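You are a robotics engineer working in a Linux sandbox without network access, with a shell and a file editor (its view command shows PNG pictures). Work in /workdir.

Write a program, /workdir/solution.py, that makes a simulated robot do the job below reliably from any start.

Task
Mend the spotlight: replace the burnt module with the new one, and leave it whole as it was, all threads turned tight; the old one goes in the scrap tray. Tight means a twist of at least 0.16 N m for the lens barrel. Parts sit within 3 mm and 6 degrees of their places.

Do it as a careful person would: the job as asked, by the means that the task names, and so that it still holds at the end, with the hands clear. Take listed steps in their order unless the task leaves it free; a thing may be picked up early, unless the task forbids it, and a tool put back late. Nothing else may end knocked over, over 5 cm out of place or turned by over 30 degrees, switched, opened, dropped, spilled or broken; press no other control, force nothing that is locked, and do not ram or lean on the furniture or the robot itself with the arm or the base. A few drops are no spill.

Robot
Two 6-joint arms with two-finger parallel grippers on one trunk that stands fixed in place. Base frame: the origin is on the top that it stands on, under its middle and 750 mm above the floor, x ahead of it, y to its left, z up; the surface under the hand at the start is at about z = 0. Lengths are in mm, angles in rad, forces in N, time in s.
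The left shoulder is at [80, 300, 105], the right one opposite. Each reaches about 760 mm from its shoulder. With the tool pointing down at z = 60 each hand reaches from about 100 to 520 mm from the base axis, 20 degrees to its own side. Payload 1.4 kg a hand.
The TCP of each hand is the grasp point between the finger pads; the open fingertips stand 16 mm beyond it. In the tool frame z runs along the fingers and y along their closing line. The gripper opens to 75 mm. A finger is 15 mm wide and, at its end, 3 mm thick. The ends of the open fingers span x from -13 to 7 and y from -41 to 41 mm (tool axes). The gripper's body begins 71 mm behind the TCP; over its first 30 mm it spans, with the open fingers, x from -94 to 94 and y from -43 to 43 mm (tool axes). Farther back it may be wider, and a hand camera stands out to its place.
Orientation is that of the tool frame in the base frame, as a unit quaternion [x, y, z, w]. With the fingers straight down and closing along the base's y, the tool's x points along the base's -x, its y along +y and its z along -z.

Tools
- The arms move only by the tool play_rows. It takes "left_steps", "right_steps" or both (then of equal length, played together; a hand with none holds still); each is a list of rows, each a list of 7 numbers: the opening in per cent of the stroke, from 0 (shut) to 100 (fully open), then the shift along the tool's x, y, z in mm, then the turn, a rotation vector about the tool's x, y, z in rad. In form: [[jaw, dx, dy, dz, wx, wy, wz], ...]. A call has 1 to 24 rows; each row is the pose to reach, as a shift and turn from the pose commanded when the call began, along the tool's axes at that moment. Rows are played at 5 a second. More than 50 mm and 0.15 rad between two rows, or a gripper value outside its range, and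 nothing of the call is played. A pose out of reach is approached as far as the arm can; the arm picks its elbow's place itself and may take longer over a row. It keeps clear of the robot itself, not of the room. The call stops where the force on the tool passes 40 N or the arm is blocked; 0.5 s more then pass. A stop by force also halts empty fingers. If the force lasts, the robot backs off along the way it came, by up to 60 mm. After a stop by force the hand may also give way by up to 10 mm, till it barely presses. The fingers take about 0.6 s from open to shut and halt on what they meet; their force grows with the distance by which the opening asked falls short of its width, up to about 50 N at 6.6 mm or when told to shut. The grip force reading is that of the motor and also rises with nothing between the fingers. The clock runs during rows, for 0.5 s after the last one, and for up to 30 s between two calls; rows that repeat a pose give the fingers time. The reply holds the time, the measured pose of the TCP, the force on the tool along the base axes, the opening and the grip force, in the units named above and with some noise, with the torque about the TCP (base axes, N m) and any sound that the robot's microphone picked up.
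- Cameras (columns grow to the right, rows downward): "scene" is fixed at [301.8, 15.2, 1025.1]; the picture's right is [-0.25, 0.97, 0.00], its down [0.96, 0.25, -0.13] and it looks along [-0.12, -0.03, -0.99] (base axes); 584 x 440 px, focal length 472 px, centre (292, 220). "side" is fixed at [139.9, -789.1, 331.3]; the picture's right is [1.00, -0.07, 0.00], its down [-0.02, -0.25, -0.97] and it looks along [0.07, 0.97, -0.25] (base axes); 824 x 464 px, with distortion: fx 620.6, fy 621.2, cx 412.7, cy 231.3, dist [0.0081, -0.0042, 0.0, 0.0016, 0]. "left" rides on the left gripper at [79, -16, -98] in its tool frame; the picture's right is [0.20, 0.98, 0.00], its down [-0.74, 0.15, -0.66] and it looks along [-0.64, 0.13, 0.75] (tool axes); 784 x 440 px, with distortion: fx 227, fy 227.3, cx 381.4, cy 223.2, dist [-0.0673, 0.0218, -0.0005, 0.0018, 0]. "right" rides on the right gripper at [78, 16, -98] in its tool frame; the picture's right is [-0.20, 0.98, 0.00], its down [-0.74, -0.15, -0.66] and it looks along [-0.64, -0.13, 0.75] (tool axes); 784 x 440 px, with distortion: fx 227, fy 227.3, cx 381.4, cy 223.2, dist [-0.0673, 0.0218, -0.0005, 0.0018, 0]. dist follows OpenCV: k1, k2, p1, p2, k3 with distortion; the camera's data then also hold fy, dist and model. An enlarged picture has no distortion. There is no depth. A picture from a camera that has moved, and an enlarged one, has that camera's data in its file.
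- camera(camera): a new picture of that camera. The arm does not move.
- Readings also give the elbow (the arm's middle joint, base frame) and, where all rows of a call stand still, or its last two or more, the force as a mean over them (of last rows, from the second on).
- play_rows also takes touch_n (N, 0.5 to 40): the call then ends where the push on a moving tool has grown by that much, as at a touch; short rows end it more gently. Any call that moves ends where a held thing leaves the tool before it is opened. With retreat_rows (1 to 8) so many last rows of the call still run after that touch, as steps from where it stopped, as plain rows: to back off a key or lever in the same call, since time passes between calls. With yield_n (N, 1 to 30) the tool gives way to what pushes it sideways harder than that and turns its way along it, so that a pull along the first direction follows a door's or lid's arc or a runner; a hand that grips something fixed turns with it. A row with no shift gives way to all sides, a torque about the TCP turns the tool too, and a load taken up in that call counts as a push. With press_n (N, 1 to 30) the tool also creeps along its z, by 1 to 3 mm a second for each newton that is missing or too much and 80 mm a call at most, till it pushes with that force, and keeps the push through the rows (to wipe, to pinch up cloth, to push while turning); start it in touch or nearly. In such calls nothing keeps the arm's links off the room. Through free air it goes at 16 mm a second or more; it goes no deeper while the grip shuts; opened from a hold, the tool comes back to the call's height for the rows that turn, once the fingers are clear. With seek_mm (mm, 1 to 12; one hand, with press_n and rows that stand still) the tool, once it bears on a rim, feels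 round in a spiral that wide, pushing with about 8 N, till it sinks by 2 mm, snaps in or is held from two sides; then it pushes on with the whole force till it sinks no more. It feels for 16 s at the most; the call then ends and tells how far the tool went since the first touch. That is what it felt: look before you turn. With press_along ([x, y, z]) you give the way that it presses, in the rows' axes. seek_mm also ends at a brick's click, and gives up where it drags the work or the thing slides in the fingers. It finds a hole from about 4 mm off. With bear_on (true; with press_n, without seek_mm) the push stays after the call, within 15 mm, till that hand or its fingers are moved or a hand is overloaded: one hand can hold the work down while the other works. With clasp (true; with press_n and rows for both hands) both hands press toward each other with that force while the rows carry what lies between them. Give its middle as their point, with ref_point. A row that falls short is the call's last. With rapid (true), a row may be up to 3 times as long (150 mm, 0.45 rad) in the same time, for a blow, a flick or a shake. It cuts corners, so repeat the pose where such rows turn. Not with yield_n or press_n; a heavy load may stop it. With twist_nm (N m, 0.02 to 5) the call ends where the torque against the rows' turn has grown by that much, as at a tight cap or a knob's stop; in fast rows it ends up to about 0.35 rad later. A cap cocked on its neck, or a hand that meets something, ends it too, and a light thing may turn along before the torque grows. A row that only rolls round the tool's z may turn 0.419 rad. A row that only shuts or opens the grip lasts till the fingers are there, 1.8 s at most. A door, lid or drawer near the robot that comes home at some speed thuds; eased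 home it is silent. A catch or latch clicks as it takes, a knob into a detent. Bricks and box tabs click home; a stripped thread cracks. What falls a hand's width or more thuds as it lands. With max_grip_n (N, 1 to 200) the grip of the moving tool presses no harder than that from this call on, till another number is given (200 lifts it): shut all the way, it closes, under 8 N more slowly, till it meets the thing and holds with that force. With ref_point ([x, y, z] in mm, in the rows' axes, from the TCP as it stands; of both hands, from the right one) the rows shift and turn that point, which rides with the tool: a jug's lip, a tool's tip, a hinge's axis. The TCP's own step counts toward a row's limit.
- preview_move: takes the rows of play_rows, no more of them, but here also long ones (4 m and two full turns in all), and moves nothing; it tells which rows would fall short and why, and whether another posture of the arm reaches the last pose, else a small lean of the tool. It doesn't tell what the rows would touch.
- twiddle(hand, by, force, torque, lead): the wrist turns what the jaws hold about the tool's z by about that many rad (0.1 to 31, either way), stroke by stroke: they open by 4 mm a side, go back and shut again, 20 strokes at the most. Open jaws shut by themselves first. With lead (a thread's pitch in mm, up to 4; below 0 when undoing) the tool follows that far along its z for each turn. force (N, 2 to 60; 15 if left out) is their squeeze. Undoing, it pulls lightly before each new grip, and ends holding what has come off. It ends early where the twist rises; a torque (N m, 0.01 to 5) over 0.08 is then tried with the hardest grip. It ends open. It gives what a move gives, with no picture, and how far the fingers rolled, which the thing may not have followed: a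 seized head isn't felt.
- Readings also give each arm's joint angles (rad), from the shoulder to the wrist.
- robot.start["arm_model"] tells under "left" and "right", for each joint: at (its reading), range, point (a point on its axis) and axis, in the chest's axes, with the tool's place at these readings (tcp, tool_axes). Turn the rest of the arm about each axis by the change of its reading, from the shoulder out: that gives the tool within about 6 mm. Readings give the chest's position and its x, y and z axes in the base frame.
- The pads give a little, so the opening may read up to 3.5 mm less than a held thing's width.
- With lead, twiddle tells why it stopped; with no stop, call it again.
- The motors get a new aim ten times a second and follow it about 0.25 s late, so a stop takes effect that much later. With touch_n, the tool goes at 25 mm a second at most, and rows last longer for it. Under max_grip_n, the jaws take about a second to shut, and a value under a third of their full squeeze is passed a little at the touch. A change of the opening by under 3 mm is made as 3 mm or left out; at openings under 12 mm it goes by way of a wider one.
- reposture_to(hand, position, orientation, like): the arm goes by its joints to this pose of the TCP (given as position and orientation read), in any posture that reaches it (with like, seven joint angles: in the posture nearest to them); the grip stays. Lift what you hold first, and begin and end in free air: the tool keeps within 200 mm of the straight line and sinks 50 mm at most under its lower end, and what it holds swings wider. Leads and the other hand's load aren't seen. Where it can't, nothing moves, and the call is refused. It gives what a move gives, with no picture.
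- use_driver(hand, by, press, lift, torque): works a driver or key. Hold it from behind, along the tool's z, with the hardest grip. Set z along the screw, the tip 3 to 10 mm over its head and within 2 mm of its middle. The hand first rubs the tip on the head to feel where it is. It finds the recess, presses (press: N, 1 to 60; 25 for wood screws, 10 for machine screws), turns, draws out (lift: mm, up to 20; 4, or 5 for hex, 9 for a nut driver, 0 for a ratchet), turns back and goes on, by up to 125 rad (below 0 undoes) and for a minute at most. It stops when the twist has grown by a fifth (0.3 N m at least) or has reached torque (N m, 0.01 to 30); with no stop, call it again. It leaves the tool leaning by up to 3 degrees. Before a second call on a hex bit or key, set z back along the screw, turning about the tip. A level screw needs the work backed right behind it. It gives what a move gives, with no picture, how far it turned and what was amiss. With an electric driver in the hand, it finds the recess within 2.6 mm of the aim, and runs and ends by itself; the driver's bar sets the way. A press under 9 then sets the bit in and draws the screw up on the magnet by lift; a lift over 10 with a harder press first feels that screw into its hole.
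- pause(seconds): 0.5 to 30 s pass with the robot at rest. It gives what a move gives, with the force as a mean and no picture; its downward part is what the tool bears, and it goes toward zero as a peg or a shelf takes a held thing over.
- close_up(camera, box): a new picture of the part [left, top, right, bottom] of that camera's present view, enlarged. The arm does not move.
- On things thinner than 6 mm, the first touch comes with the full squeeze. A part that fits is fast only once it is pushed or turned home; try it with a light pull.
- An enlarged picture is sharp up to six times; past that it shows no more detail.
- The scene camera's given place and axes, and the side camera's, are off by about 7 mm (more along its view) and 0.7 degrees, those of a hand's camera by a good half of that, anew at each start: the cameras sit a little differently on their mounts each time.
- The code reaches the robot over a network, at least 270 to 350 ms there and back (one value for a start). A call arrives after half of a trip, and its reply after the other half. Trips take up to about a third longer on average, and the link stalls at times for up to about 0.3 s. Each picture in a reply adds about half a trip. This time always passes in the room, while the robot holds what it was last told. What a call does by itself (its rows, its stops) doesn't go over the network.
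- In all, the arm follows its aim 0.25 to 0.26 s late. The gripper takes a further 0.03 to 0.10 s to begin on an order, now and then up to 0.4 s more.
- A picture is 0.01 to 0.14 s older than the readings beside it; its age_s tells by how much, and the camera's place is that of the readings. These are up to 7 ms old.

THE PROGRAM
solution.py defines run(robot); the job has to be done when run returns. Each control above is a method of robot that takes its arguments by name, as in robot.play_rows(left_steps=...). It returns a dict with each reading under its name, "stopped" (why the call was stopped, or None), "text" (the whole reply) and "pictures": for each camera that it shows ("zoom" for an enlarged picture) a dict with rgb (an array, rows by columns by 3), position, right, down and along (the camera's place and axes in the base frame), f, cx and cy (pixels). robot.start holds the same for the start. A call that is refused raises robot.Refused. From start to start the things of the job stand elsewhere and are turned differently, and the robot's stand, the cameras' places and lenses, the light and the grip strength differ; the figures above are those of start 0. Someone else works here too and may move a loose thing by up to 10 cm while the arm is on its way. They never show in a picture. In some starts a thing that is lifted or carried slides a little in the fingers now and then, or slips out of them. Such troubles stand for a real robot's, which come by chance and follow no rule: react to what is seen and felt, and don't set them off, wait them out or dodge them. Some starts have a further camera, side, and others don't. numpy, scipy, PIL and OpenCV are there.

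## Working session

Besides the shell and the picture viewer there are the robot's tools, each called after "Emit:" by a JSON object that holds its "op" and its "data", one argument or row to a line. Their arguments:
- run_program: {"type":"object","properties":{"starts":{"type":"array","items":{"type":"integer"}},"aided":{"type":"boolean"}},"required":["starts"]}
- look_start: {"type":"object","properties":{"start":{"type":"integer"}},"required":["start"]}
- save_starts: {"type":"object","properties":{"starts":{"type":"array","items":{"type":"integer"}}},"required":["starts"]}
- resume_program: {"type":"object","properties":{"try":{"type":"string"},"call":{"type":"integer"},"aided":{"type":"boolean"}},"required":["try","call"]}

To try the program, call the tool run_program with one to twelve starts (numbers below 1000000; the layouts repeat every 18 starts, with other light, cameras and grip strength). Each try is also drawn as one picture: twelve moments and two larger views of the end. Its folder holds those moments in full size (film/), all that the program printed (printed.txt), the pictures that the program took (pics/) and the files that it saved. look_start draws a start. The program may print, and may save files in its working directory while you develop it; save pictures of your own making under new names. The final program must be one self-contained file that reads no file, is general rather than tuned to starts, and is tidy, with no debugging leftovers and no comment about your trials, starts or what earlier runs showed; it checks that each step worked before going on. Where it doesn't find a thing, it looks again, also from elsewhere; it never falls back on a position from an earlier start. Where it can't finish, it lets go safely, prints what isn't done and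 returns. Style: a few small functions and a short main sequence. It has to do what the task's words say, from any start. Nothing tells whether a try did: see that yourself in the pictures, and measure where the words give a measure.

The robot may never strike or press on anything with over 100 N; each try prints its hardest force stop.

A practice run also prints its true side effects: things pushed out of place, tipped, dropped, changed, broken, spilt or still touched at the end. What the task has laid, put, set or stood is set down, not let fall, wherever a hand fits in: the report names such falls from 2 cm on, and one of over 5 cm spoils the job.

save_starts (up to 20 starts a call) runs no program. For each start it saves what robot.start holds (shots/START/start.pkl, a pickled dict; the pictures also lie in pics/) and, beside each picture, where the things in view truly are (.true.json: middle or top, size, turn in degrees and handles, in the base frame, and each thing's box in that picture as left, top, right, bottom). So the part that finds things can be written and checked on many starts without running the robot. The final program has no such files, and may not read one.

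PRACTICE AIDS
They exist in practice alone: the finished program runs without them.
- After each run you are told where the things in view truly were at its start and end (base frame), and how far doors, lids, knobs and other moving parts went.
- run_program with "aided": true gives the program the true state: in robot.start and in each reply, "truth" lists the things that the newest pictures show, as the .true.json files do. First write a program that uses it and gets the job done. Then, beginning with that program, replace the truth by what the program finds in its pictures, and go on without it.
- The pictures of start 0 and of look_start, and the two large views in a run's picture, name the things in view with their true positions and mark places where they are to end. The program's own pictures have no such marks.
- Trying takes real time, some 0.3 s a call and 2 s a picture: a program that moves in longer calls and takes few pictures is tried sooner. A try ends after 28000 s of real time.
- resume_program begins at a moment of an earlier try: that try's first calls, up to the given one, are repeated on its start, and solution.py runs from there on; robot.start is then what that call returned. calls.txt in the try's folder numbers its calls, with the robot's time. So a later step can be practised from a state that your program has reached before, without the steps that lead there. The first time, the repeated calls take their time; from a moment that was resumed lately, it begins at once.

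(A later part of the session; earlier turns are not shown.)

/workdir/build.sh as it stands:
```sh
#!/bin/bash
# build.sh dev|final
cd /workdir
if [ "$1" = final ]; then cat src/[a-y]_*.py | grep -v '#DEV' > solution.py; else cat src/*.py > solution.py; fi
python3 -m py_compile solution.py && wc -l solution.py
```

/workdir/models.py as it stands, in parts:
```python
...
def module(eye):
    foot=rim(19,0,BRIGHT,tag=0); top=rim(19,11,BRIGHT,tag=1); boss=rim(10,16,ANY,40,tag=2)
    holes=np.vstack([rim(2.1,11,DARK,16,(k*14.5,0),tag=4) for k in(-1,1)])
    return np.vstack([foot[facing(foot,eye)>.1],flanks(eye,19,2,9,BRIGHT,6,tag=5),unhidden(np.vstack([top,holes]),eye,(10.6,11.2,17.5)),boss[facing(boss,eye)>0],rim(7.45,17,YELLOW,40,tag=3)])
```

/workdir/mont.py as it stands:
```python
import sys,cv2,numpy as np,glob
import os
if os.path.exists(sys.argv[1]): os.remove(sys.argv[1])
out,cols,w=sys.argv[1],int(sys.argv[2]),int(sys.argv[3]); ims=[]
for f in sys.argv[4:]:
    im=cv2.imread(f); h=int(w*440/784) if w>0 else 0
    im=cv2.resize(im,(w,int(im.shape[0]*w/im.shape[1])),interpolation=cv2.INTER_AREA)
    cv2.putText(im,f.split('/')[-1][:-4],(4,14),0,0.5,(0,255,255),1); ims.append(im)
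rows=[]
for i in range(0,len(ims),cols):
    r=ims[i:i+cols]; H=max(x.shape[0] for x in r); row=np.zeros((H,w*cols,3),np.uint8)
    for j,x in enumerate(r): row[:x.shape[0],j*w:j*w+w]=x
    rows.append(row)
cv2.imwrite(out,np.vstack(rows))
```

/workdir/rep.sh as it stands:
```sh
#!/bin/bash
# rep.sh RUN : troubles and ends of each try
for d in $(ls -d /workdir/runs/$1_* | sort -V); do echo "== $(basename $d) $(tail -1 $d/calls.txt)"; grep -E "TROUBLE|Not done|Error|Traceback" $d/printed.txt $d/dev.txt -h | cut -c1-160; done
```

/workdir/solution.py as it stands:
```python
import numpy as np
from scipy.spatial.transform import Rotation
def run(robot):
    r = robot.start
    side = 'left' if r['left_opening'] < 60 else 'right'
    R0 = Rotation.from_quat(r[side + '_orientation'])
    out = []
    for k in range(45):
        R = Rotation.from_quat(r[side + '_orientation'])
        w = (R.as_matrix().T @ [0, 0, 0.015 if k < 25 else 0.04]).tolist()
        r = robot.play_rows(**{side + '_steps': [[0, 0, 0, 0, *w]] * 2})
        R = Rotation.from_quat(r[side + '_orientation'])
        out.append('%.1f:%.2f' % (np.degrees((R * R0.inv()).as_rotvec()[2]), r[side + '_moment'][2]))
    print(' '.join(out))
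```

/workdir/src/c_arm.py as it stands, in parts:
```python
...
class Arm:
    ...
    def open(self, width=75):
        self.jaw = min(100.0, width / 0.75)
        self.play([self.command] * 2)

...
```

Emit:
{"op": "resume_program", "data": {
  "try": "052_start62",
  "call": 20,
  "aided": true
}}

```text
start 62: the program ran to its end; ended at 101 s after 45 calls; force stops 0; side effects: ps barrel is still touched; picture: runs/053_start62/film.png
truly, at the start (base frame, mm): spotlight body middle [295.0, -54.0, 41.0], turned -84.0 degrees; new module middle [283.0, -182.0, 9.0], turned 130.0 degrees; reflector cup middle [295.0, -54.0, 96.0], turned -84.0 degrees; lens barrel middle [295.0, -54.0, 91.0], turned -84.0 degrees; burnt module middle [295.0, -54.0, 83.0], turned -84.0 degrees; scrap top [305.0, 190.0, 4.0], turned -87.0 degrees; scrap tray middle [305.0, 190.0, 14.0], turned -87.0 degrees; leaflet middle [543.0, -75.0, 133.0], turned -91.0 degrees; blue tote middle [675.0, -500.0, 50.0], turned -91.0 degrees
truly, at the end (base frame, mm): spotlight body middle [295.0, -54.0, 41.0], turned -84.0 degrees; new module middle [283.0, -182.0, 9.0], turned 130.0 degrees; reflector cup middle [295.0, -54.0, 96.0], turned -84.0 degrees; lens barrel middle [295.0, -54.0, 92.0], turned -23.0 degrees; scrap top [305.0, 190.0, 4.0], turned -87.0 degrees; leaflet middle [543.0, -75.0, 133.0], turned -91.0 degrees; scrap tray middle [305.0, 190.0, 14.0], turned -87.0 degrees
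0.1:-0.12 0.2:-0.23 0.7:-0.27 1.4:-0.19 2.0:-0.27 2.9:-0.32 3.7:-0.23 4.6:-0.26 5.5:-0.26 6.1:-0.25 6.7:-0.29 8.2:-0.26 8.8:-0.28 9.4:-0.26 10.0:-0.26 11.1:-0.23 11.9:-0.22 13.3:-0.24 13.8:-0.21 14.5:-0.16 15.8:-0.22 16.7:-0.18 17.4:-0.24 18.5:-0.15 19.5:-0.20 21.4:-0.25 23.7:-0.15 26.0:-0.14 28.9:-0.08 31.2:-0.05 33.4:-0.05 35.8:-0.07 38.6:-0.02 40.3:-0.04 42.7:-0.01 44.7:-0.07 46.9:-0.06 49.0:-0.10 51.5:-0.07 53.8:-0.05 56.5:0.01 58.4:-0.05 60.9:-0.09 63.0:-0.01 65.2:-0.09
```

Emit:
{"op": "resume_program", "data": {
  "try": "052_start62",
  "call": 378,
  "aided": true
}}

```text
start 62: the program ran to its end; ended at 818 s after 45 calls; force stops 0; side effects: ps barrel is still touched; picture: runs/054_start62/film.png
truly, at the start (base frame, mm): spotlight body middle [295.0, -54.0, 41.0], turned -84.0 degrees; new module middle [283.0, -182.0, 9.0], turned 130.0 degrees; reflector cup middle [295.0, -54.0, 96.0], turned -84.0 degrees; lens barrel middle [295.0, -54.0, 91.0], turned -84.0 degrees; burnt module middle [295.0, -54.0, 83.0], turned -84.0 degrees; scrap top [305.0, 190.0, 4.0], turned -87.0 degrees; scrap tray middle [305.0, 190.0, 14.0], turned -87.0 degrees; leaflet middle [543.0, -75.0, 133.0], turned -91.0 degrees; blue tote middle [675.0, -500.0, 50.0], turned -91.0 degrees
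truly, at the end (base frame, mm): spotlight body middle [295.0, -54.0, 41.0], turned -84.0 degrees; new module middle [295.0, -54.0, 83.0], turned 96.0 degrees; lens barrel middle [295.0, -54.0, 92.0], turned -29.0 degrees; scrap top [305.0, 190.0, 4.0], turned -87.0 degrees; leaflet middle [543.0, -75.0, 133.0], turned -91.0 degrees; scrap tray middle [305.0, 190.0, 14.0], turned -87.0 degrees; blue tote middle [675.0, -500.0, 50.0], turned -91.0 degrees
0.0:0.36 0.0:0.28 0.0:0.20 0.2:0.06 0.3:0.01 0.3:-0.18 0.4:-0.29 1.1:-0.25 2.1:-0.32 2.7:-0.26 3.8:-0.24 4.4:-0.32 5.3:-0.25 6.0:-0.25 7.0:-0.27 8.2:-0.32 9.0:-0.24 9.6:-0.21 10.6:-0.20 11.2:-0.25 12.3:-0.24 13.6:-0.22 13.9:-0.20 14.8:-0.22 15.9:-0.18 18.1:-0.17 20.6:-0.06 23.0:-0.10 25.5:-0.12 27.4:-0.05 30.2:-0.07 32.4:-0.04 34.9:-0.03 37.6:-0.07 39.3:-0.08 41.8:-0.04 43.9:-0.02 46.3:-0.03 48.4:-0.05 50.8:-0.02 53.0:-0.04 55.5:-0.02 58.0:-0.05 60.5:-0.05 62.5:-0.06
```

Emit:
{"op": "resume_program", "data": {
  "try": "039_start168",
  "call": 395,
  "aided": true
}}

```text
start 168: the program ran to its end; ended at 808 s after 45 calls; force stops 0; side effects: ps barrel is still touched; picture: runs/055_start168/film.png
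truly, at the start (base frame, mm): spotlight body middle [264.0, -79.0, 41.0], turned -87.0 degrees; new module middle [294.0, -197.0, 9.0], turned -170.0 degrees; reflector cup middle [264.0, -79.0, 96.0], turned -87.0 degrees; lens barrel middle [264.0, -79.0, 91.0], turned -87.0 degrees; burnt module middle [264.0, -79.0, 83.0], turned -87.0 degrees; scrap top [255.0, 140.0, 4.0], turned -87.0 degrees; scrap tray middle [255.0, 140.0, 14.0], turned -87.0 degrees; leaflet middle [565.0, 14.0, 133.0], turned -104.0 degrees; blue tote middle [625.0, -550.0, 50.0], turned -91.0 degrees
truly, at the end (base frame, mm): spotlight body middle [259.0, -85.0, 41.0], turned -79.0 degrees; new module middle [259.0, -85.0, 83.0], turned 101.0 degrees; reflector cup middle [260.0, -85.0, 96.0], turned -75.0 degrees; lens barrel middle [259.0, -85.0, 92.0], turned 9.0 degrees; burnt module middle [257.0, 138.0, 13.0], turned -60.0 degrees; scrap top [255.0, 140.0, 4.0], turned -87.0 degrees; scrap tray middle [255.0, 140.0, 14.0], turned -87.0 degrees; leaflet middle [565.0, 14.0, 133.0], turned -104.0 degrees
0.0:0.30 0.1:0.19 0.1:0.02 0.1:-0.07 0.2:-0.21 0.3:-0.21 1.2:-0.27 1.8:-0.29 2.5:-0.23 3.6:-0.26 4.2:-0.20 5.4:-0.29 6.1:-0.26 7.1:-0.29 8.3:-0.24 9.5:-0.11 10.1:-0.26 10.5:-0.27 11.4:-0.26 12.1:-0.21 13.1:-0.22 13.6:-0.23 14.9:-0.26 15.7:-0.24 16.7:-0.21 19.0:-0.16 21.5:-0.18 23.8:-0.19 26.1:-0.16 28.8:-0.14 31.0:-0.10 33.9:-0.03 35.9:-0.03 38.1:-0.06 40.8:-0.08 43.0:-0.06 45.3:-0.07 47.5:-0.10 49.9:-0.07 52.1:-0.11 54.0:-0.08 56.6:0.00 58.8:-0.04 60.9:-0.03 63.3:-0.07
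```

```bash
cd /workdir && ./build.sh final && grep -n -i -E 'dev|open\(.[a-z]+\.|pickle|imwrite|truth|trial|start [0-9]' solution.py | head; awk 'length>104' solution.py | wc -l; tail -15 solution.py; cp solution.py old/final_056.py
```

```text
1362 solution.py
1273:                arm.open(arm.opening + 16)
0
            if self.held and self.arm.shift(-180 * UP, 4, touch_n=5):
                self.arm.open()
                self.arm.shift(80 * UP)


def run(robot):
    job = Job(robot)
    steps = [(job.take_off, job.barrel), (job.take_off, job.cup), (job.scrap, job.burnt),
             (job.put_on, job.new), (job.put_on, job.cup), (job.screw_on, job.barrel),
             (job.scrap, job.burnt)]    # the last step only makes sure of it
    while steps and job.attempt(*steps[0]):
        steps.pop(0)
    if steps:
        job.give_up()
        print("Not done:", ", ".join(f"{step.__name__} {part.name}" for step, part in steps))
```

Emit:
{"op": "run_program", "data": {
  "starts": [200,201,202,203,204,205,206,207,208,209,210,211],
  "aided": false
}}

```text
start 200: the program ran to its end; ended at 699 s after 346 calls; force stops 0; side effects: none; picture: runs/056_start200/film.png
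truly, at the start (base frame, mm): spotlight body middle [363.0, -54.0, 41.0], turned -63.0 degrees; new module middle [355.0, -259.0, 9.0], turned -86.0 degrees; reflector cup middle [363.0, -54.0, 96.0], turned -63.0 degrees; lens barrel middle [363.0, -54.0, 91.0], turned -63.0 degrees; burnt module middle [363.0, -54.0, 83.0], turned -63.0 degrees; scrap top [305.0, 140.0, 4.0], turned -87.0 degrees; scrap tray middle [305.0, 140.0, 14.0], turned -87.0 degrees; leaflet middle [612.0, -120.0, 133.0], turned -93.0 degrees; blue tote middle [675.0, -550.0, 50.0], turned -91.0 degrees
truly, at the end (base frame, mm): spotlight body middle [363.0, -54.0, 41.0], turned -63.0 degrees; new module middle [363.0, -54.0, 83.0], turned -63.0 degrees; reflector cup middle [363.0, -54.0, 96.0], turned -62.0 degrees; lens barrel middle [363.0, -54.0, 91.0], turned -108.0 degrees; burnt module middle [307.0, 140.0, 13.0], turned -47.0 degrees; scrap top [305.0, 140.0, 4.0], turned -87.0 degrees; scrap tray middle [305.0, 140.0, 14.0], turned -87.0 degrees; blue tote middle [675.0, -550.0, 50.0], turned -91.0 degrees

start 201: the program ran to its end; ended at 697 s after 328 calls; force stops 0; side effects: none; picture: runs/056_start201/film.png
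truly, at the start (base frame, mm): spotlight body middle [207.0, -152.0, 41.0], turned -27.0 degrees; new module middle [221.0, 116.0, 9.0], turned -40.0 degrees; reflector cup middle [206.0, -152.0, 96.0], turned -27.0 degrees; lens barrel middle [207.0, -152.0, 91.0], turned -27.0 degrees; burnt module middle [207.0, -152.0, 83.0], turned -27.0 degrees; scrap top [205.0, 240.0, 4.0], turned -87.0 degrees; scrap tray middle [205.0, 240.0, 14.0], turned -87.0 degrees; blue tote middle [575.0, -450.0, 50.0], turned -91.0 degrees; leaflet middle [569.0, -62.0, 133.0], turned -93.0 degrees
truly, at the end (base frame, mm): spotlight body middle [207.0, -152.0, 41.0], turned -27.0 degrees; new module middle [207.0, -152.0, 83.0], turned -28.0 degrees; reflector cup middle [206.0, -152.0, 96.0], turned -29.0 degrees; lens barrel middle [207.0, -152.0, 91.0], turned -81.0 degrees; burnt module middle [205.0, 244.0, 13.0], turned 114.0 degrees; scrap top [205.0, 240.0, 4.0], turned -87.0 degrees; scrap tray middle [205.0, 240.0, 14.0], turned -87.0 degrees; blue tote middle [575.0, -450.0, 50.0], turned -91.0 degrees
Setback: the part slipped from the right hand

start 202: the program ran to its end; ended at 670 s after 340 calls; force stops 0; side effects: none; picture: runs/056_start202/film.png
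truly, at the start (base frame, mm): spotlight body middle [274.0, -203.0, 41.0], turned -104.0 degrees; new module middle [316.0, 16.0, 9.0], turned 176.0 degrees; reflector cup middle [274.0, -203.0, 96.0], turned -104.0 degrees; lens barrel middle [274.0, -203.0, 91.0], turned -104.0 degrees; burnt module middle [274.0, -203.0, 83.0], turned -104.0 degrees; scrap top [255.0, 190.0, 4.0], turned -87.0 degrees; scrap tray middle [255.0, 190.0, 14.0], turned -87.0 degrees; blue tote middle [625.0, -500.0, 50.0], turned -91.0 degrees; leaflet middle [642.0, 0.0, 133.0], turned -85.0 degrees
truly, at the end (base frame, mm): spotlight body middle [274.0, -204.0, 41.0], turned -104.0 degrees; new module middle [275.0, -203.0, 83.0], turned 76.0 degrees; reflector cup middle [275.0, -203.0, 96.0], turned -105.0 degrees; lens barrel middle [274.0, -204.0, 91.0], turned -145.0 degrees; burnt module middle [260.0, 201.0, 13.0], turned -45.0 degrees; scrap top [255.0, 190.0, 4.0], turned -87.0 degrees; scrap tray middle [255.0, 190.0, 14.0], turned -87.0 degrees; blue tote middle [625.0, -500.0, 50.0], turned -91.0 degrees

start 203: the program ran to its end; ended at 681 s after 325 calls; force stops 0; side effects: none; picture: runs/056_start203/film.png
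truly, at the start (base frame, mm): spotlight body middle [157.0, 0.0, 41.0], turned -137.0 degrees; new module middle [286.0, -195.0, 9.0], turned -151.0 degrees; reflector cup middle [157.0, 0.0, 96.0], turned -137.0 degrees; lens barrel middle [157.0, 0.0, 91.0], turned -137.0 degrees; burnt module middle [157.0, 0.0, 83.0], turned -137.0 degrees; scrap top [255.0, 240.0, 4.0], turned -87.0 degrees; scrap tray middle [255.0, 240.0, 14.0], turned -87.0 degrees; leaflet middle [546.0, 127.0, 133.0], turned -106.0 degrees; blue tote middle [625.0, -450.0, 50.0], turned -91.0 degrees
truly, at the end (base frame, mm): spotlight body middle [157.0, 0.0, 41.0], turned -138.0 degrees; new module middle [157.0, 0.0, 83.0], turned -137.0 degrees; reflector cup middle [157.0, 0.0, 96.0], turned -137.0 degrees; lens barrel middle [157.0, 0.0, 91.0], turned -177.0 degrees; burnt module middle [253.0, 243.0, 13.0], turned -27.0 degrees; scrap top [255.0, 240.0, 4.0], turned -87.0 degrees; scrap tray middle [255.0, 240.0, 14.0], turned -87.0 degrees; blue tote middle [625.0, -450.0, 50.0], turned -91.0 degrees

start 204: the program ran to its end; ended at 622 s after 290 calls; force stops 0; side effects: none; picture: runs/056_start204/film.png
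truly, at the start (base frame, mm): spotlight body middle [264.0, -79.0, 41.0], turned -87.0 degrees; new module middle [294.0, -197.0, 9.0], turned -170.0 degrees; reflector cup middle [264.0, -79.0, 96.0], turned -87.0 degrees; lens barrel middle [264.0, -79.0, 91.0], turned -87.0 degrees; burnt module middle [264.0, -79.0, 83.0], turned -87.0 degrees; scrap top [255.0, 140.0, 4.0], turned -87.0 degrees; scrap tray middle [255.0, 140.0, 14.0], turned -87.0 degrees; leaflet middle [565.0, 14.0, 133.0], turned -104.0 degrees; blue tote middle [625.0, -550.0, 50.0], turned -91.0 degrees
truly, at the end (base frame, mm): spotlight body middle [264.0, -79.0, 41.0], turned -87.0 degrees; new module middle [264.0, -78.0, 83.0], turned 93.0 degrees; reflector cup middle [264.0, -78.0, 96.0], turned -85.0 degrees; lens barrel middle [264.0, -79.0, 91.0], turned -128.0 degrees; burnt module middle [263.0, 139.0, 13.0], turned -70.0 degrees; scrap top [255.0, 140.0, 4.0], turned -87.0 degrees; blue tote middle [625.0, -550.0, 50.0], turned -91.0 degrees; scrap tray middle [255.0, 140.0, 14.0], turned -87.0 degrees

start 205: the program ran to its end; ended at 727 s after 352 calls; force stops 0; side effects: none; picture: runs/056_start205/film.png
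truly, at the start (base frame, mm): spotlight body middle [364.0, -111.0, 41.0], turned -63.0 degrees; new module middle [239.0, -255.0, 9.0], turned -54.0 degrees; reflector cup middle [364.0, -111.0, 96.0], turned -63.0 degrees; lens barrel middle [364.0, -111.0, 91.0], turned -63.0 degrees; burnt module middle [364.0, -111.0, 83.0], turned -63.0 degrees; scrap top [305.0, 140.0, 4.0], turned -87.0 degrees; scrap tray middle [305.0, 140.0, 14.0], turned -87.0 degrees; leaflet middle [607.0, -154.0, 133.0], turned -95.0 degrees; blue tote middle [675.0, -550.0, 50.0], turned -91.0 degrees
truly, at the end (base frame, mm): spotlight body middle [364.0, -111.0, 41.0], turned -63.0 degrees; new module middle [364.0, -111.0, 83.0], turned -63.0 degrees; reflector cup middle [364.0, -112.0, 96.0], turned -67.0 degrees; lens barrel middle [364.0, -111.0, 91.0], turned -109.0 degrees; burnt module middle [312.0, 150.0, 13.0], turned -34.0 degrees; scrap top [305.0, 140.0, 4.0], turned -87.0 degrees; scrap tray middle [305.0, 140.0, 14.0], turned -87.0 degrees; blue tote middle [675.0, -550.0, 50.0], turned -91.0 degrees
Setback: the reflector cup is not where it should be

start 206: the program ran to its end; ended at 752 s after 362 calls; force stops 0; side effects: none; picture: runs/056_start206/film.png
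truly, at the start (base frame, mm): spotlight body middle [295.0, -54.0, 41.0], turned -84.0 degrees; new module middle [283.0, -182.0, 9.0], turned 130.0 degrees; reflector cup middle [295.0, -54.0, 96.0], turned -84.0 degrees; lens barrel middle [295.0, -54.0, 91.0], turned -84.0 degrees; burnt module middle [295.0, -54.0, 83.0], turned -84.0 degrees; scrap top [305.0, 190.0, 4.0], turned -87.0 degrees; scrap tray middle [305.0, 190.0, 14.0], turned -87.0 degrees; leaflet middle [543.0, -75.0, 133.0], turned -91.0 degrees; blue tote middle [675.0, -500.0, 50.0], turned -91.0 degrees
truly, at the end (base frame, mm): spotlight body middle [295.0, -54.0, 41.0], turned -84.0 degrees; new module middle [295.0, -55.0, 83.0], turned 96.0 degrees; reflector cup middle [295.0, -55.0, 96.0], turned -51.0 degrees; lens barrel middle [295.0, -54.0, 91.0], turned -123.0 degrees; burnt module middle [305.0, 192.0, 13.0], turned -52.0 degrees; scrap top [305.0, 190.0, 4.0], turned -87.0 degrees; scrap tray middle [305.0, 190.0, 14.0], turned -87.0 degrees; blue tote middle [675.0, -500.0, 50.0], turned -91.0 degrees

start 207: the program ran to its end; ended at 670 s after 321 calls; force stops 0; side effects: none; picture: runs/056_start207/film.png
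truly, at the start (base frame, mm): spotlight body middle [181.0, -90.0, 41.0], turned -67.0 degrees; new module middle [369.0, -83.0, 9.0], turned 133.0 degrees; reflector cup middle [181.0, -90.0, 96.0], turned -67.0 degrees; lens barrel middle [181.0, -90.0, 91.0], turned -67.0 degrees; burnt module middle [181.0, -90.0, 83.0], turned -67.0 degrees; scrap top [305.0, 190.0, 4.0], turned -87.0 degrees; scrap tray middle [305.0, 190.0, 14.0], turned -87.0 degrees; leaflet middle [607.0, 60.0, 133.0], turned -107.0 degrees; blue tote middle [675.0, -500.0, 50.0], turned -91.0 degrees
truly, at the end (base frame, mm): spotlight body middle [181.0, -90.0, 41.0], turned -67.0 degrees; new module middle [181.0, -89.0, 83.0], turned 113.0 degrees; reflector cup middle [181.0, -89.0, 96.0], turned -66.0 degrees; lens barrel middle [181.0, -90.0, 91.0], turned -117.0 degrees; burnt module middle [306.0, 186.0, 13.0], turned -19.0 degrees; scrap top [305.0, 190.0, 4.0], turned -87.0 degrees; scrap tray middle [305.0, 190.0, 14.0], turned -87.0 degrees; blue tote middle [675.0, -500.0, 50.0], turned -91.0 degrees

start 208: the program ran to its end; ended at 794 s after 382 calls; force stops 0; side effects: none; picture: runs/056_start208/film.png
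truly, at the start (base frame, mm): spotlight body middle [339.0, -89.0, 41.0], turned -59.0 degrees; new module middle [405.0, -239.0, 9.0], turned -118.0 degrees; reflector cup middle [339.0, -89.0, 96.0], turned -59.0 degrees; lens barrel middle [339.0, -89.0, 91.0], turned -59.0 degrees; burnt module middle [339.0, -89.0, 83.0], turned -59.0 degrees; scrap top [305.0, 190.0, 4.0], turned -87.0 degrees; scrap tray middle [305.0, 190.0, 14.0], turned -87.0 degrees; leaflet middle [594.0, -67.0, 133.0], turned -99.0 degrees; blue tote middle [675.0, -500.0, 50.0], turned -91.0 degrees
truly, at the end (base frame, mm): spotlight body middle [339.0, -89.0, 41.0], turned -59.0 degrees; new module middle [339.0, -88.0, 83.0], turned -59.0 degrees; reflector cup middle [339.0, -88.0, 96.0], turned -70.0 degrees; lens barrel middle [339.0, -89.0, 91.0], turned -102.0 degrees; burnt module middle [308.0, 191.0, 13.0], turned -28.0 degrees; scrap top [305.0, 190.0, 4.0], turned -87.0 degrees; scrap tray middle [305.0, 190.0, 14.0], turned -87.0 degrees; blue tote middle [675.0, -500.0, 50.0], turned -91.0 degrees
Setback: the part slipped from the right hand

start 209: the program ran to its end; ended at 684 s after 344 calls; force stops 0; side effects: none; picture: runs/056_start209/film.png
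truly, at the start (base frame, mm): spotlight body middle [214.0, 9.0, 41.0], turned -105.0 degrees; new module middle [383.0, -103.0, 9.0], turned -104.0 degrees; reflector cup middle [214.0, 9.0, 96.0], turned -105.0 degrees; lens barrel middle [214.0, 9.0, 91.0], turned -105.0 degrees; burnt module middle [214.0, 9.0, 83.0], turned -105.0 degrees; scrap top [305.0, 190.0, 4.0], turned -87.0 degrees; scrap tray middle [305.0, 190.0, 14.0], turned -87.0 degrees; leaflet middle [602.0, 56.0, 133.0], turned -99.0 degrees; blue tote middle [675.0, -500.0, 50.0], turned -91.0 degrees
truly, at the end (base frame, mm): spotlight body middle [214.0, 9.0, 41.0], turned -105.0 degrees; new module middle [214.0, 10.0, 83.0], turned -105.0 degrees; reflector cup middle [214.0, 10.0, 96.0], turned -105.0 degrees; lens barrel middle [214.0, 9.0, 91.0], turned -145.0 degrees; burnt module middle [306.0, 192.0, 13.0], turned -65.0 degrees; scrap top [305.0, 190.0, 4.0], turned -87.0 degrees; scrap tray middle [305.0, 190.0, 14.0], turned -87.0 degrees; blue tote middle [675.0, -500.0, 50.0], turned -91.0 degrees

start 210: the program ran to its end; ended at 729 s after 346 calls; force stops 0; side effects: none; picture: runs/056_start210/film.png
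truly, at the start (base frame, mm): spotlight body middle [294.0, 62.0, 41.0], turned -14.0 degrees; new module middle [216.0, -159.0, 9.0], turned 75.0 degrees; reflector cup middle [294.0, 62.0, 96.0], turned -14.0 degrees; lens barrel middle [294.0, 62.0, 91.0], turned -14.0 degrees; burnt module middle [294.0, 62.0, 83.0], turned -14.0 degrees; scrap top [255.0, 290.0, 4.0], turned -87.0 degrees; scrap tray middle [255.0, 290.0, 14.0], turned -87.0 degrees; blue tote middle [625.0, -400.0, 50.0], turned -91.0 degrees; leaflet middle [626.0, -7.0, 133.0], turned -83.0 degrees
truly, at the end (base frame, mm): spotlight body middle [294.0, 62.0, 41.0], turned -14.0 degrees; new module middle [294.0, 62.0, 83.0], turned 165.0 degrees; reflector cup middle [294.0, 62.0, 96.0], turned -51.0 degrees; lens barrel middle [294.0, 62.0, 91.0], turned -60.0 degrees; burnt module middle [253.0, 292.0, 13.0], turned 101.0 degrees; scrap top [255.0, 290.0, 4.0], turned -87.0 degrees; scrap tray middle [255.0, 290.0, 14.0], turned -87.0 degrees; blue tote middle [625.0, -400.0, 50.0], turned -91.0 degrees

start 211: the program ran to its end; ended at 607 s after 293 calls; force stops 0; side effects: none; picture: runs/056_start211/film.png
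truly, at the start (base frame, mm): spotlight body middle [303.0, -106.0, 41.0], turned -71.0 degrees; new module middle [451.0, -112.0, 9.0], turned -143.0 degrees; reflector cup middle [303.0, -106.0, 96.0], turned -71.0 degrees; lens barrel middle [303.0, -106.0, 91.0], turned -71.0 degrees; burnt module middle [303.0, -106.0, 83.0], turned -71.0 degrees; scrap top [305.0, 90.0, 4.0], turned -87.0 degrees; scrap tray middle [305.0, 90.0, 14.0], turned -87.0 degrees; leaflet middle [640.0, -152.0, 133.0], turned -94.0 degrees; blue tote middle [675.0, -600.0, 50.0], turned -91.0 degrees
truly, at the end (base frame, mm): spotlight body middle [303.0, -106.0, 41.0], turned -71.0 degrees; new module middle [303.0, -106.0, 83.0], turned 109.0 degrees; reflector cup middle [302.0, -106.0, 96.0], turned -70.0 degrees; lens barrel middle [303.0, -106.0, 91.0], turned -111.0 degrees; burnt module middle [309.0, 82.0, 13.0], turned -51.0 degrees; scrap top [305.0, 90.0, 4.0], turned -87.0 degrees; scrap tray middle [305.0, 90.0, 14.0], turned -87.0 degrees
```

View /workdir/runs/056_start201/film.png

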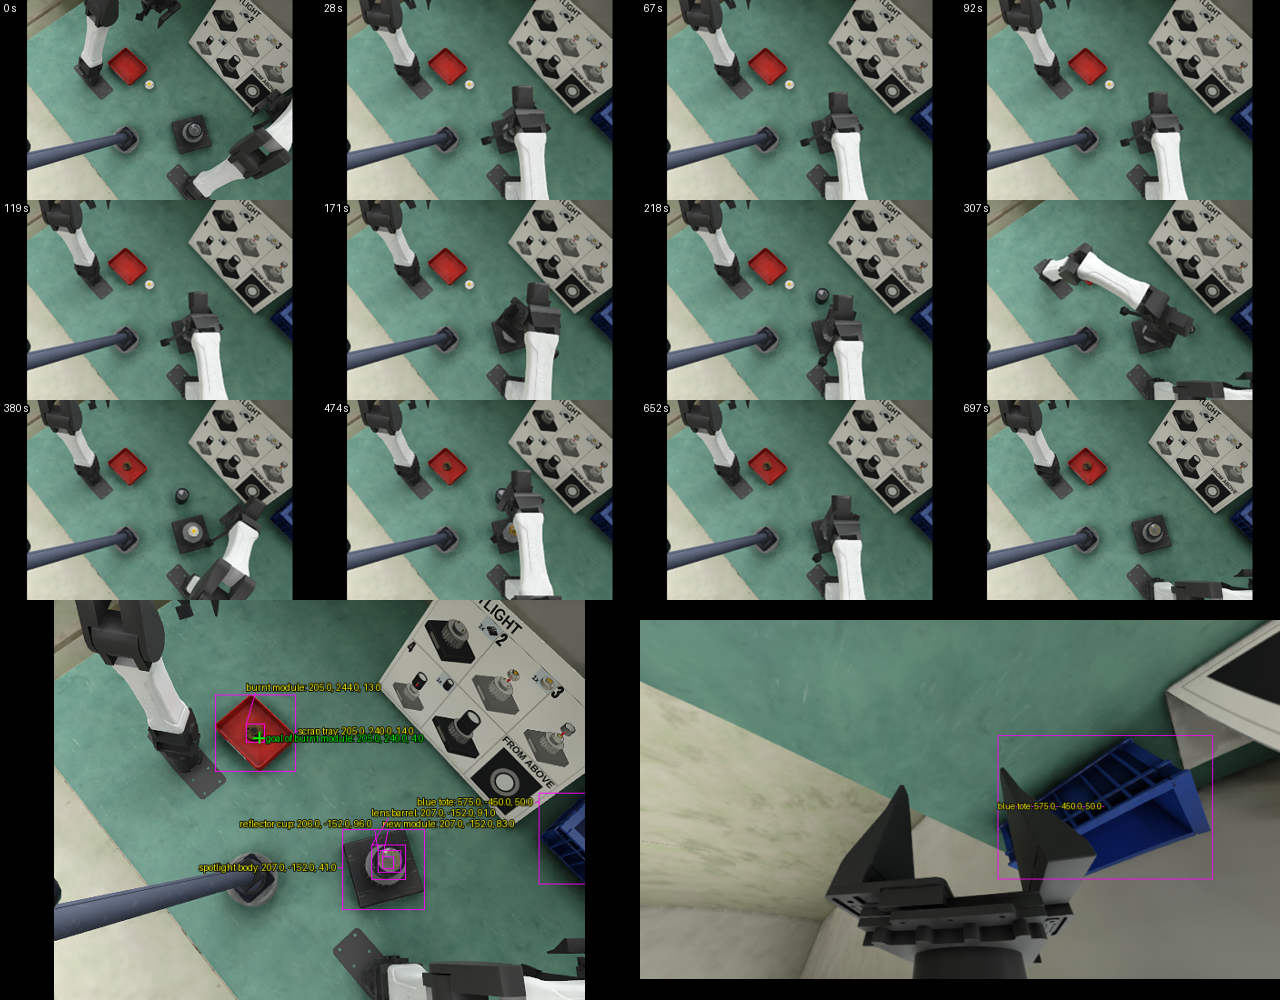

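```bash
cd /workdir && for s in 201 205 208; do echo == $s; ls runs/056_start$s | tr '\n' ' '; cat runs/056_start$s/printed.txt; grep -v -E '^[0-9]+ [0-9.]+ s (play_rows|close_up)$' runs/056_start$s/calls.txt | head; done; ls runs/056_start201/pics | head -8; ls runs/056_start201/pics | wc -l
```

```text
== 201
calls.txt film film.png pics printed.txt solution.py Setback: the part slipped from the right hand
189 390.8 s pause
== 205
calls.txt film film.png pics printed.txt solution.py Setback: the reflector cup is not where it should be
103 228.6 s pause
== 208
calls.txt film film.png pics printed.txt solution.py Setback: the part slipped from the right hand
167 353.6 s pause
000_left.json
000_left.png
000_right.json
000_right.png
000_scene.json
000_scene.png
000_side.json
000_side.png
218
```

```bash
cd /workdir && cat > /tmp/sb.py <<'EOF'
import sys,glob,re,subprocess
files=[]
for run in sys.argv[1:]:
    calls=[l.split() for l in open(f'runs/{run}/calls.txt') if l[0].isdigit()]
    pics=sorted(glob.glob(f'runs/{run}/pics/*zoom*.png')) or sorted(glob.glob(f'runs/{run}/pics/*.png'))[4:]
    k=0
    for c in calls:
        if c[3]=='close_up': k+=1
        if c[3]=='pause':
            print(run,c,k,len(pics)); files+=pics[k-2:k+3]
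print(files)
subprocess.run(['python3','mont.py','v/a.png','5','380']+files)
EOF
ls runs/056_start201/pics | sed -n 9,14p; python3 /tmp/sb.py 056_start201 056_start205 056_start208
```

```text
004_zoom.json
004_zoom.png
006_zoom.json
006_zoom.png
009_zoom.json
009_zoom.png
056_start201 ['189', '390.8', 's', 'pause'] 62 105
056_start205 ['103', '228.6', 's', 'pause'] 31 108
056_start208 ['167', '353.6', 's', 'pause'] 57 113
['runs/056_start201/pics/219_zoom.png', 'runs/056_start201/pics/225_zoom.png', 'runs/056_start201/pics/230_zoom.png', 'runs/056_start201/pics/234_zoom.png', 'runs/056_start201/pics/236_zoom.png', 'runs/056_start205/pics/129_zoom.png', 'runs/056_start205/pics/130_zoom.png', 'runs/056_start205/pics/135_zoom.png', 'runs/056_start205/pics/138_zoom.png', 'runs/056_start205/pics/139_zoom.png', 'runs/056_start208/pics/200_zoom.png', 'runs/056_start208/pics/201_zoom.png', 'runs/056_start208/pics/207_zoom.png', 'runs/056_start208/pics/211_zoom.png', 'runs/056_start208/pics/215_zoom.png']
```

View /workdir/v/a.png

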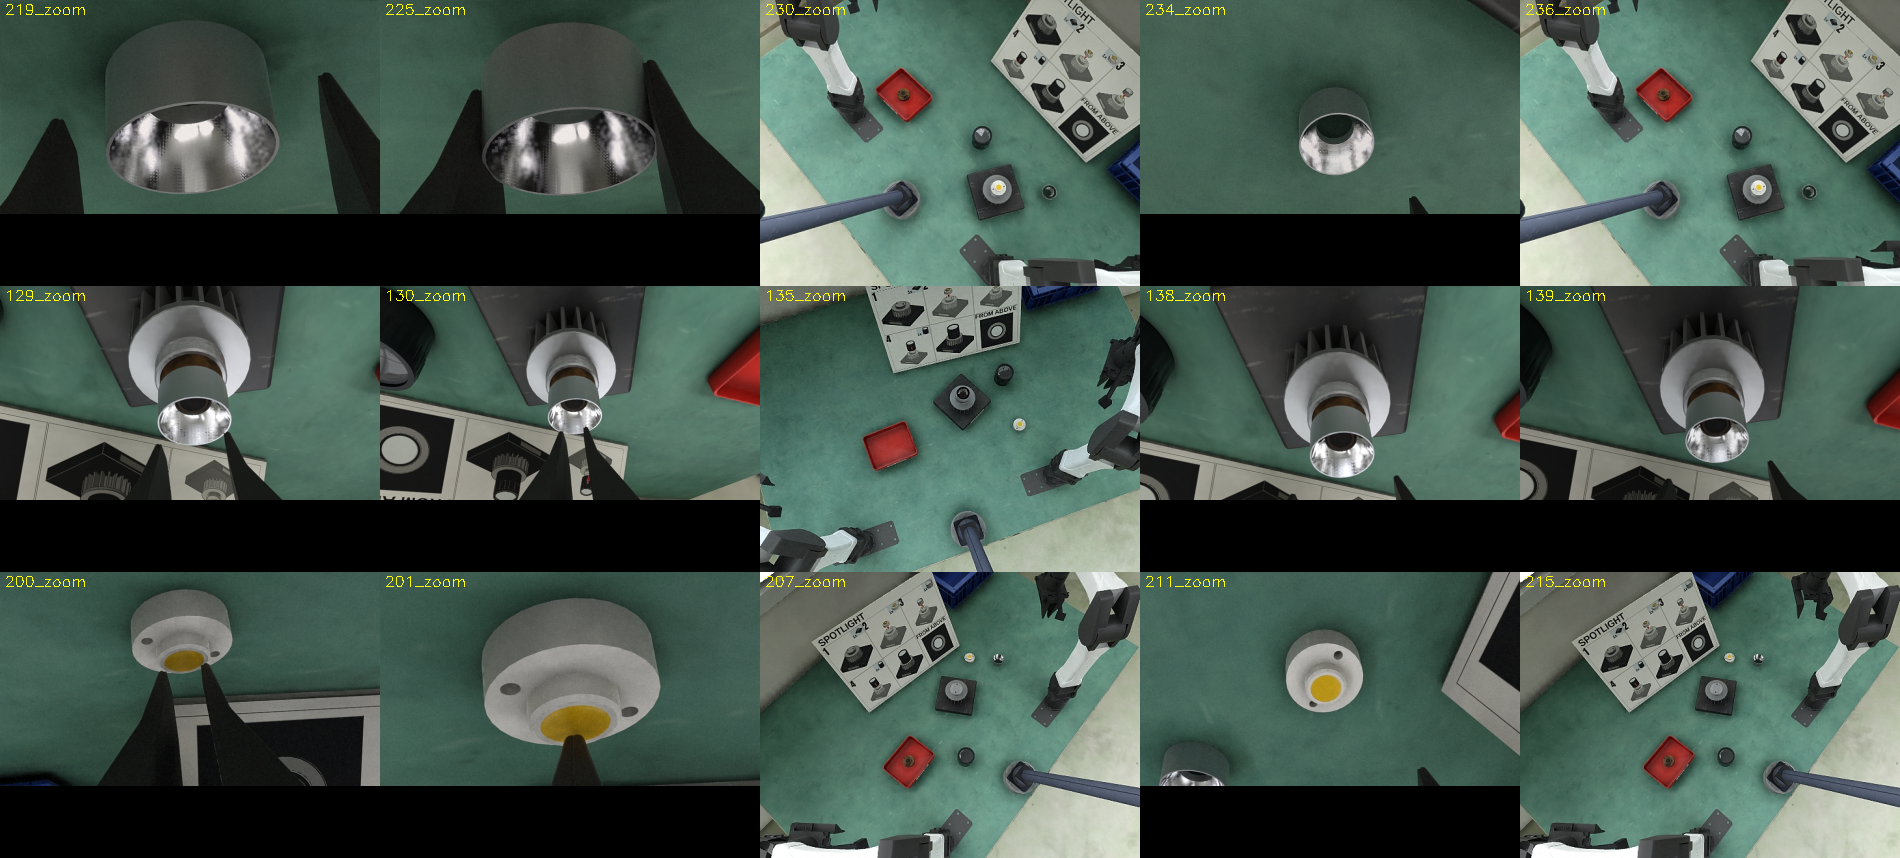

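```bash
cd /workdir && python3 - <<'EOF'
import glob,re
for f in sorted(glob.glob('runs/0[2345]*_start*/dev.txt')):
    t=open(f).read()
    m=re.search(r'STEP scrap burnt module(.*?)(STEP put_on new|$)',t,re.S)
    if not m or 'TROUBLE' not in m.group(1): continue
    s=m.group(1)
    tr=re.findall(r'TROUBLE (.*)',s)
    before=s[:s.index('TROUBLE')]
    p=re.findall(r' p (\[.*?\])',before)[-1:]
    print(f[5:-8],tr[:2],p,re.findall(r'find tray \S+ (\[.*?\])',s)[-1:],re.findall(r'find burnt module \S+ (\[.*?\])',s)[-1:], len(re.findall('plan burnt',s)))
EOF
```

```text
026_start113 ['the lens barrel is not in sight', 'the lens barrel is not in sight'] ['[257.8 464.5 161.1]'] ['[242.19 256.19   0.  ]'] [] 0
026_start3 ['the left arm did not get where it was sent'] ['[ 202.8 -156.6   92.5]'] ['[191.42 236.99   0.  ]'] ['[176.   4.   0.]'] 2
031_start130 ['the burnt module does not come to rest at its place', 'the burnt module does not come to rest at its place'] ['[243.2 192.3  51.4]'] ['[240.72 191.6    0.  ]'] ['[368. -86.   0.]'] 4
037_start156 ['the part slipped from the left hand'] ['[287.4 276.5 119.3]'] ['[261.4 283.4   0. ]'] ['[286. 314.   0.]'] 1
048_start100 ['DROPPED', 'the burnt module is not where it should be'] ['[273.   -7.3 119.7]'] ['[308.31 179.07   0.  ]'] ['[264. -10.   0.]'] 3
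048_start103 ['DROPPED'] ['[267.6  22.5 122.4]'] ['[301. 110.   0.]'] ['[238. -22.   0.]'] 2
048_start104 ['DROPPED'] ['[181.1  88.1 124.7]'] ['[305.37 289.05   0.  ]'] ['[176. -98.   0.]'] 3
048_start105 ['DROPPED'] ['[355.9 -90.  117.3]'] ['[310.51 155.96   0.  ]'] ['[ 410. -144.    0.]'] 2
048_start107 ['DROPPED'] ['[300.3 283.5 121.7]'] ['[302.33 287.33   0.  ]'] ['[300. 266.   0.]'] 1
048_start108 ['DROPPED'] ['[176.5 102.3 127.7]'] ['[258.5  284.09   0.  ]'] ['[132. 154.   0.]'] 2
048_start109 ['DROPPED'] ['[184.9 142.9 122.5]'] ['[186.56 148.62   0.  ]'] ['[176. 136.   0.]'] 1
048_start110 ['DROPPED', 'the burnt module is not where it should be'] ['[283.4  97.4 116.6]'] ['[317.85 141.22   0.  ]'] ['[280.  30.   0.]'] 8
048_start111 ['DROPPED'] ['[144.4  83.7 118.8]'] ['[200.19 213.03   0.  ]'] ['[130.  76.   0.]'] 2
051_start100 ['DROPPED', 'the burnt module is not where it should be'] ['[270.9  -4.2 118.1]'] ['[309.24 178.95   0.  ]'] ['[258. -26.   0.]'] 3
051_start101 ['DROPPED', 'the burnt module is not where it should be'] ['[286.4 167.2 121.3]'] ['[301.83 192.33   0.  ]'] ['[254. 102.   0.]'] 6
051_start102 ['the part slipped from the left hand'] ['[261.8 268.4 117.7]'] ['[257.19 270.44   0.  ]'] ['[270. 262.   0.]'] 1
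051_start109 ['DROPPED'] ['[188.1 141.9 124.4]'] ['[200.15 136.49   0.  ]'] ['[172.  36.   0.]'] 2
051_start110 ['DROPPED'] ['[285.   96.3 117.6]'] ['[304. 149.   0.]'] ['[288.  16.   0.]'] 2
051_start113 ['DROPPED'] ['[259.7 192.2 118.1]'] ['[242.76 240.24   0.  ]'] ['[200. -84.   0.]'] 3
051_start114 ['DROPPED'] ['[205.7  21.7 122.5]'] ['[249.73 138.19   0.  ]'] ['[142. -32.   0.]'] 2
```

```bash
cd /workdir && ./rep.sh 037 | cut -c1-140; ls runs | grep -E '^03[78]' | tr '\n' ' '; grep -n -i -E 'fall|fell|drop' runs/037_start156/printed.txt runs/037_start156/calls.txt runs/048_start107/printed.txt | head; n=$(grep -n 'TROUBLE' runs/037_start156/dev.txt | head -1 | cut -d: -f1); sed -n "$((n-3)),$((n+1))p" runs/037_start156/dev.txt | cut -c1-250
```

```text
== 037_start152 342 977.3 s play_rows
Not done: put_on reflector cup, screw_on lens barrel, scrap burnt module
[70 435s] TROUBLE the part slipped from the right hand
[78 573s] TROUBLE the reflector cup is not to be found
[86 702s] TROUBLE the reflector cup is not to be found
[94 817s] TROUBLE the reflector cup is not to be found
[99 877s] TROUBLE no hand can get at the reflector cup
[101 924s] TROUBLE the reflector cup is not in sight
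[103 949s] TROUBLE the reflector cup is not in sight
[105 974s] TROUBLE the reflector cup is not in sight
== 037_start153 297 631.2 s close_up
== 037_start154 326 680.5 s close_up
== 037_start155 331 673.8 s close_up
== 037_start156 368 747.6 s close_up
[37 274s] TROUBLE the part slipped from the left hand
[45 332s] TROUBLE the part slipped from the right hand
== 037_start157 333 679.6 s close_up
== 037_start158 367 715.7 s close_up
== 037_start159 298 622.4 s close_up
== 037_start160 388 780.7 s close_up
[49 343s] TROUBLE the part slipped from the right hand
== 037_start161 334 658.3 s close_up
== 037_start162 351 737.4 s close_up
[48 331s] TROUBLE the new module is not where it should be
== 037_start163 321 707.7 s close_up
037_start152 037_start153 037_start154 037_start155 037_start156 037_start157 037_start158 037_start159 037_start160 037_start161 037_start162 037_start163 038_start152 runs/048_start107/printed.txt:1:Setback: DROPPED
runs/048_start107/printed.txt:2:Setback: DROPPED
runs/048_start107/printed.txt:3:Setback: DROPPED
runs/048_start107/printed.txt:4:Setback: DROPPED
runs/048_start107/printed.txt:5:Setback: DROPPED
[37 269s] fix 0.91 [-0.6 -0.5  0.3] [ 0.   0.1 -0.2]
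[37 269s] see burnt module 0.83 [ 0.9  0.5 -0.1] [ 0.2 -0.3  0.1] at [-0.9  0.2 99.4] [  0.2   0.3 -90. ] TRUE [293.0, 62.0] yaw -14.0 tilt 1 z 100.0
[37 274s]    play l 23  p [287.4 276.5 119.3] lag [-28.7   5.3  -4.3] [ 0.2 -0.1  1.3] F [0.6, -0.2, -0.2] Mz -0.01 open 28.1 stopped in row 21 (left hand): the held thing left the tool; the commanded pose is now the measured one
[37 274s] TROUBLE the part slipped from the left hand
[37 278s]    play l 2  p [287.5 276.3 119.3] lag [-0.1  0.2  0. ] [-0.  -0.   0.1] F [-0.2, -0.6, 0.4] Mz 0.02 open 16.0
```

```bash
cd /workdir && grep -n pause runs/037_start156/calls.txt; printf 'def run(robot):\n    robot.pause(seconds=2)\n' > solution.py
```

```text
130:130 276.4 s pause
159:159 333.9 s pause
```

Emit:
{"op": "resume_program", "data": {
  "try": "037_start156",
  "call": 131,
  "aided": true
}}

```text
start 156: the program ran to its end; ended at 281 s after 1 calls; force stops 0; side effects: none; picture: runs/057_start156/film.png
truly, at the start (base frame, mm): spotlight body middle [294.0, 62.0, 41.0], turned -14.0 degrees; new module middle [216.0, -159.0, 9.0], turned 75.0 degrees; reflector cup middle [294.0, 62.0, 96.0], turned -14.0 degrees; lens barrel middle [294.0, 62.0, 91.0], turned -14.0 degrees; burnt module middle [294.0, 62.0, 83.0], turned -14.0 degrees; scrap top [255.0, 290.0, 4.0], turned -87.0 degrees; scrap tray middle [255.0, 290.0, 14.0], turned -87.0 degrees; blue tote middle [625.0, -400.0, 50.0], turned -91.0 degrees; leaflet middle [626.0, -7.0, 133.0], turned -83.0 degrees
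truly, at the end (base frame, mm): spotlight body middle [294.0, 62.0, 41.0], turned -14.0 degrees; new module middle [216.0, -159.0, 9.0], turned 75.0 degrees; reflector cup middle [160.0, -57.0, 11.0], turned -43.0 degrees; lens barrel middle [396.0, 196.0, 29.0], turned -31.0 degrees; burnt module middle [278.0, 317.0, 13.0], turned -150.0 degrees; scrap top [255.0, 290.0, 4.0], turned -87.0 degrees; scrap tray middle [255.0, 290.0, 14.0], turned -87.0 degrees; blue tote middle [625.0, -400.0, 50.0], turned -91.0 degrees; leaflet middle [626.0, -7.0, 133.0], turned -83.0 degrees
```

```bash
cd /workdir && ./build.sh final && cmp solution.py old/final_056.py && echo same
```

```text
1362 solution.py
same
```

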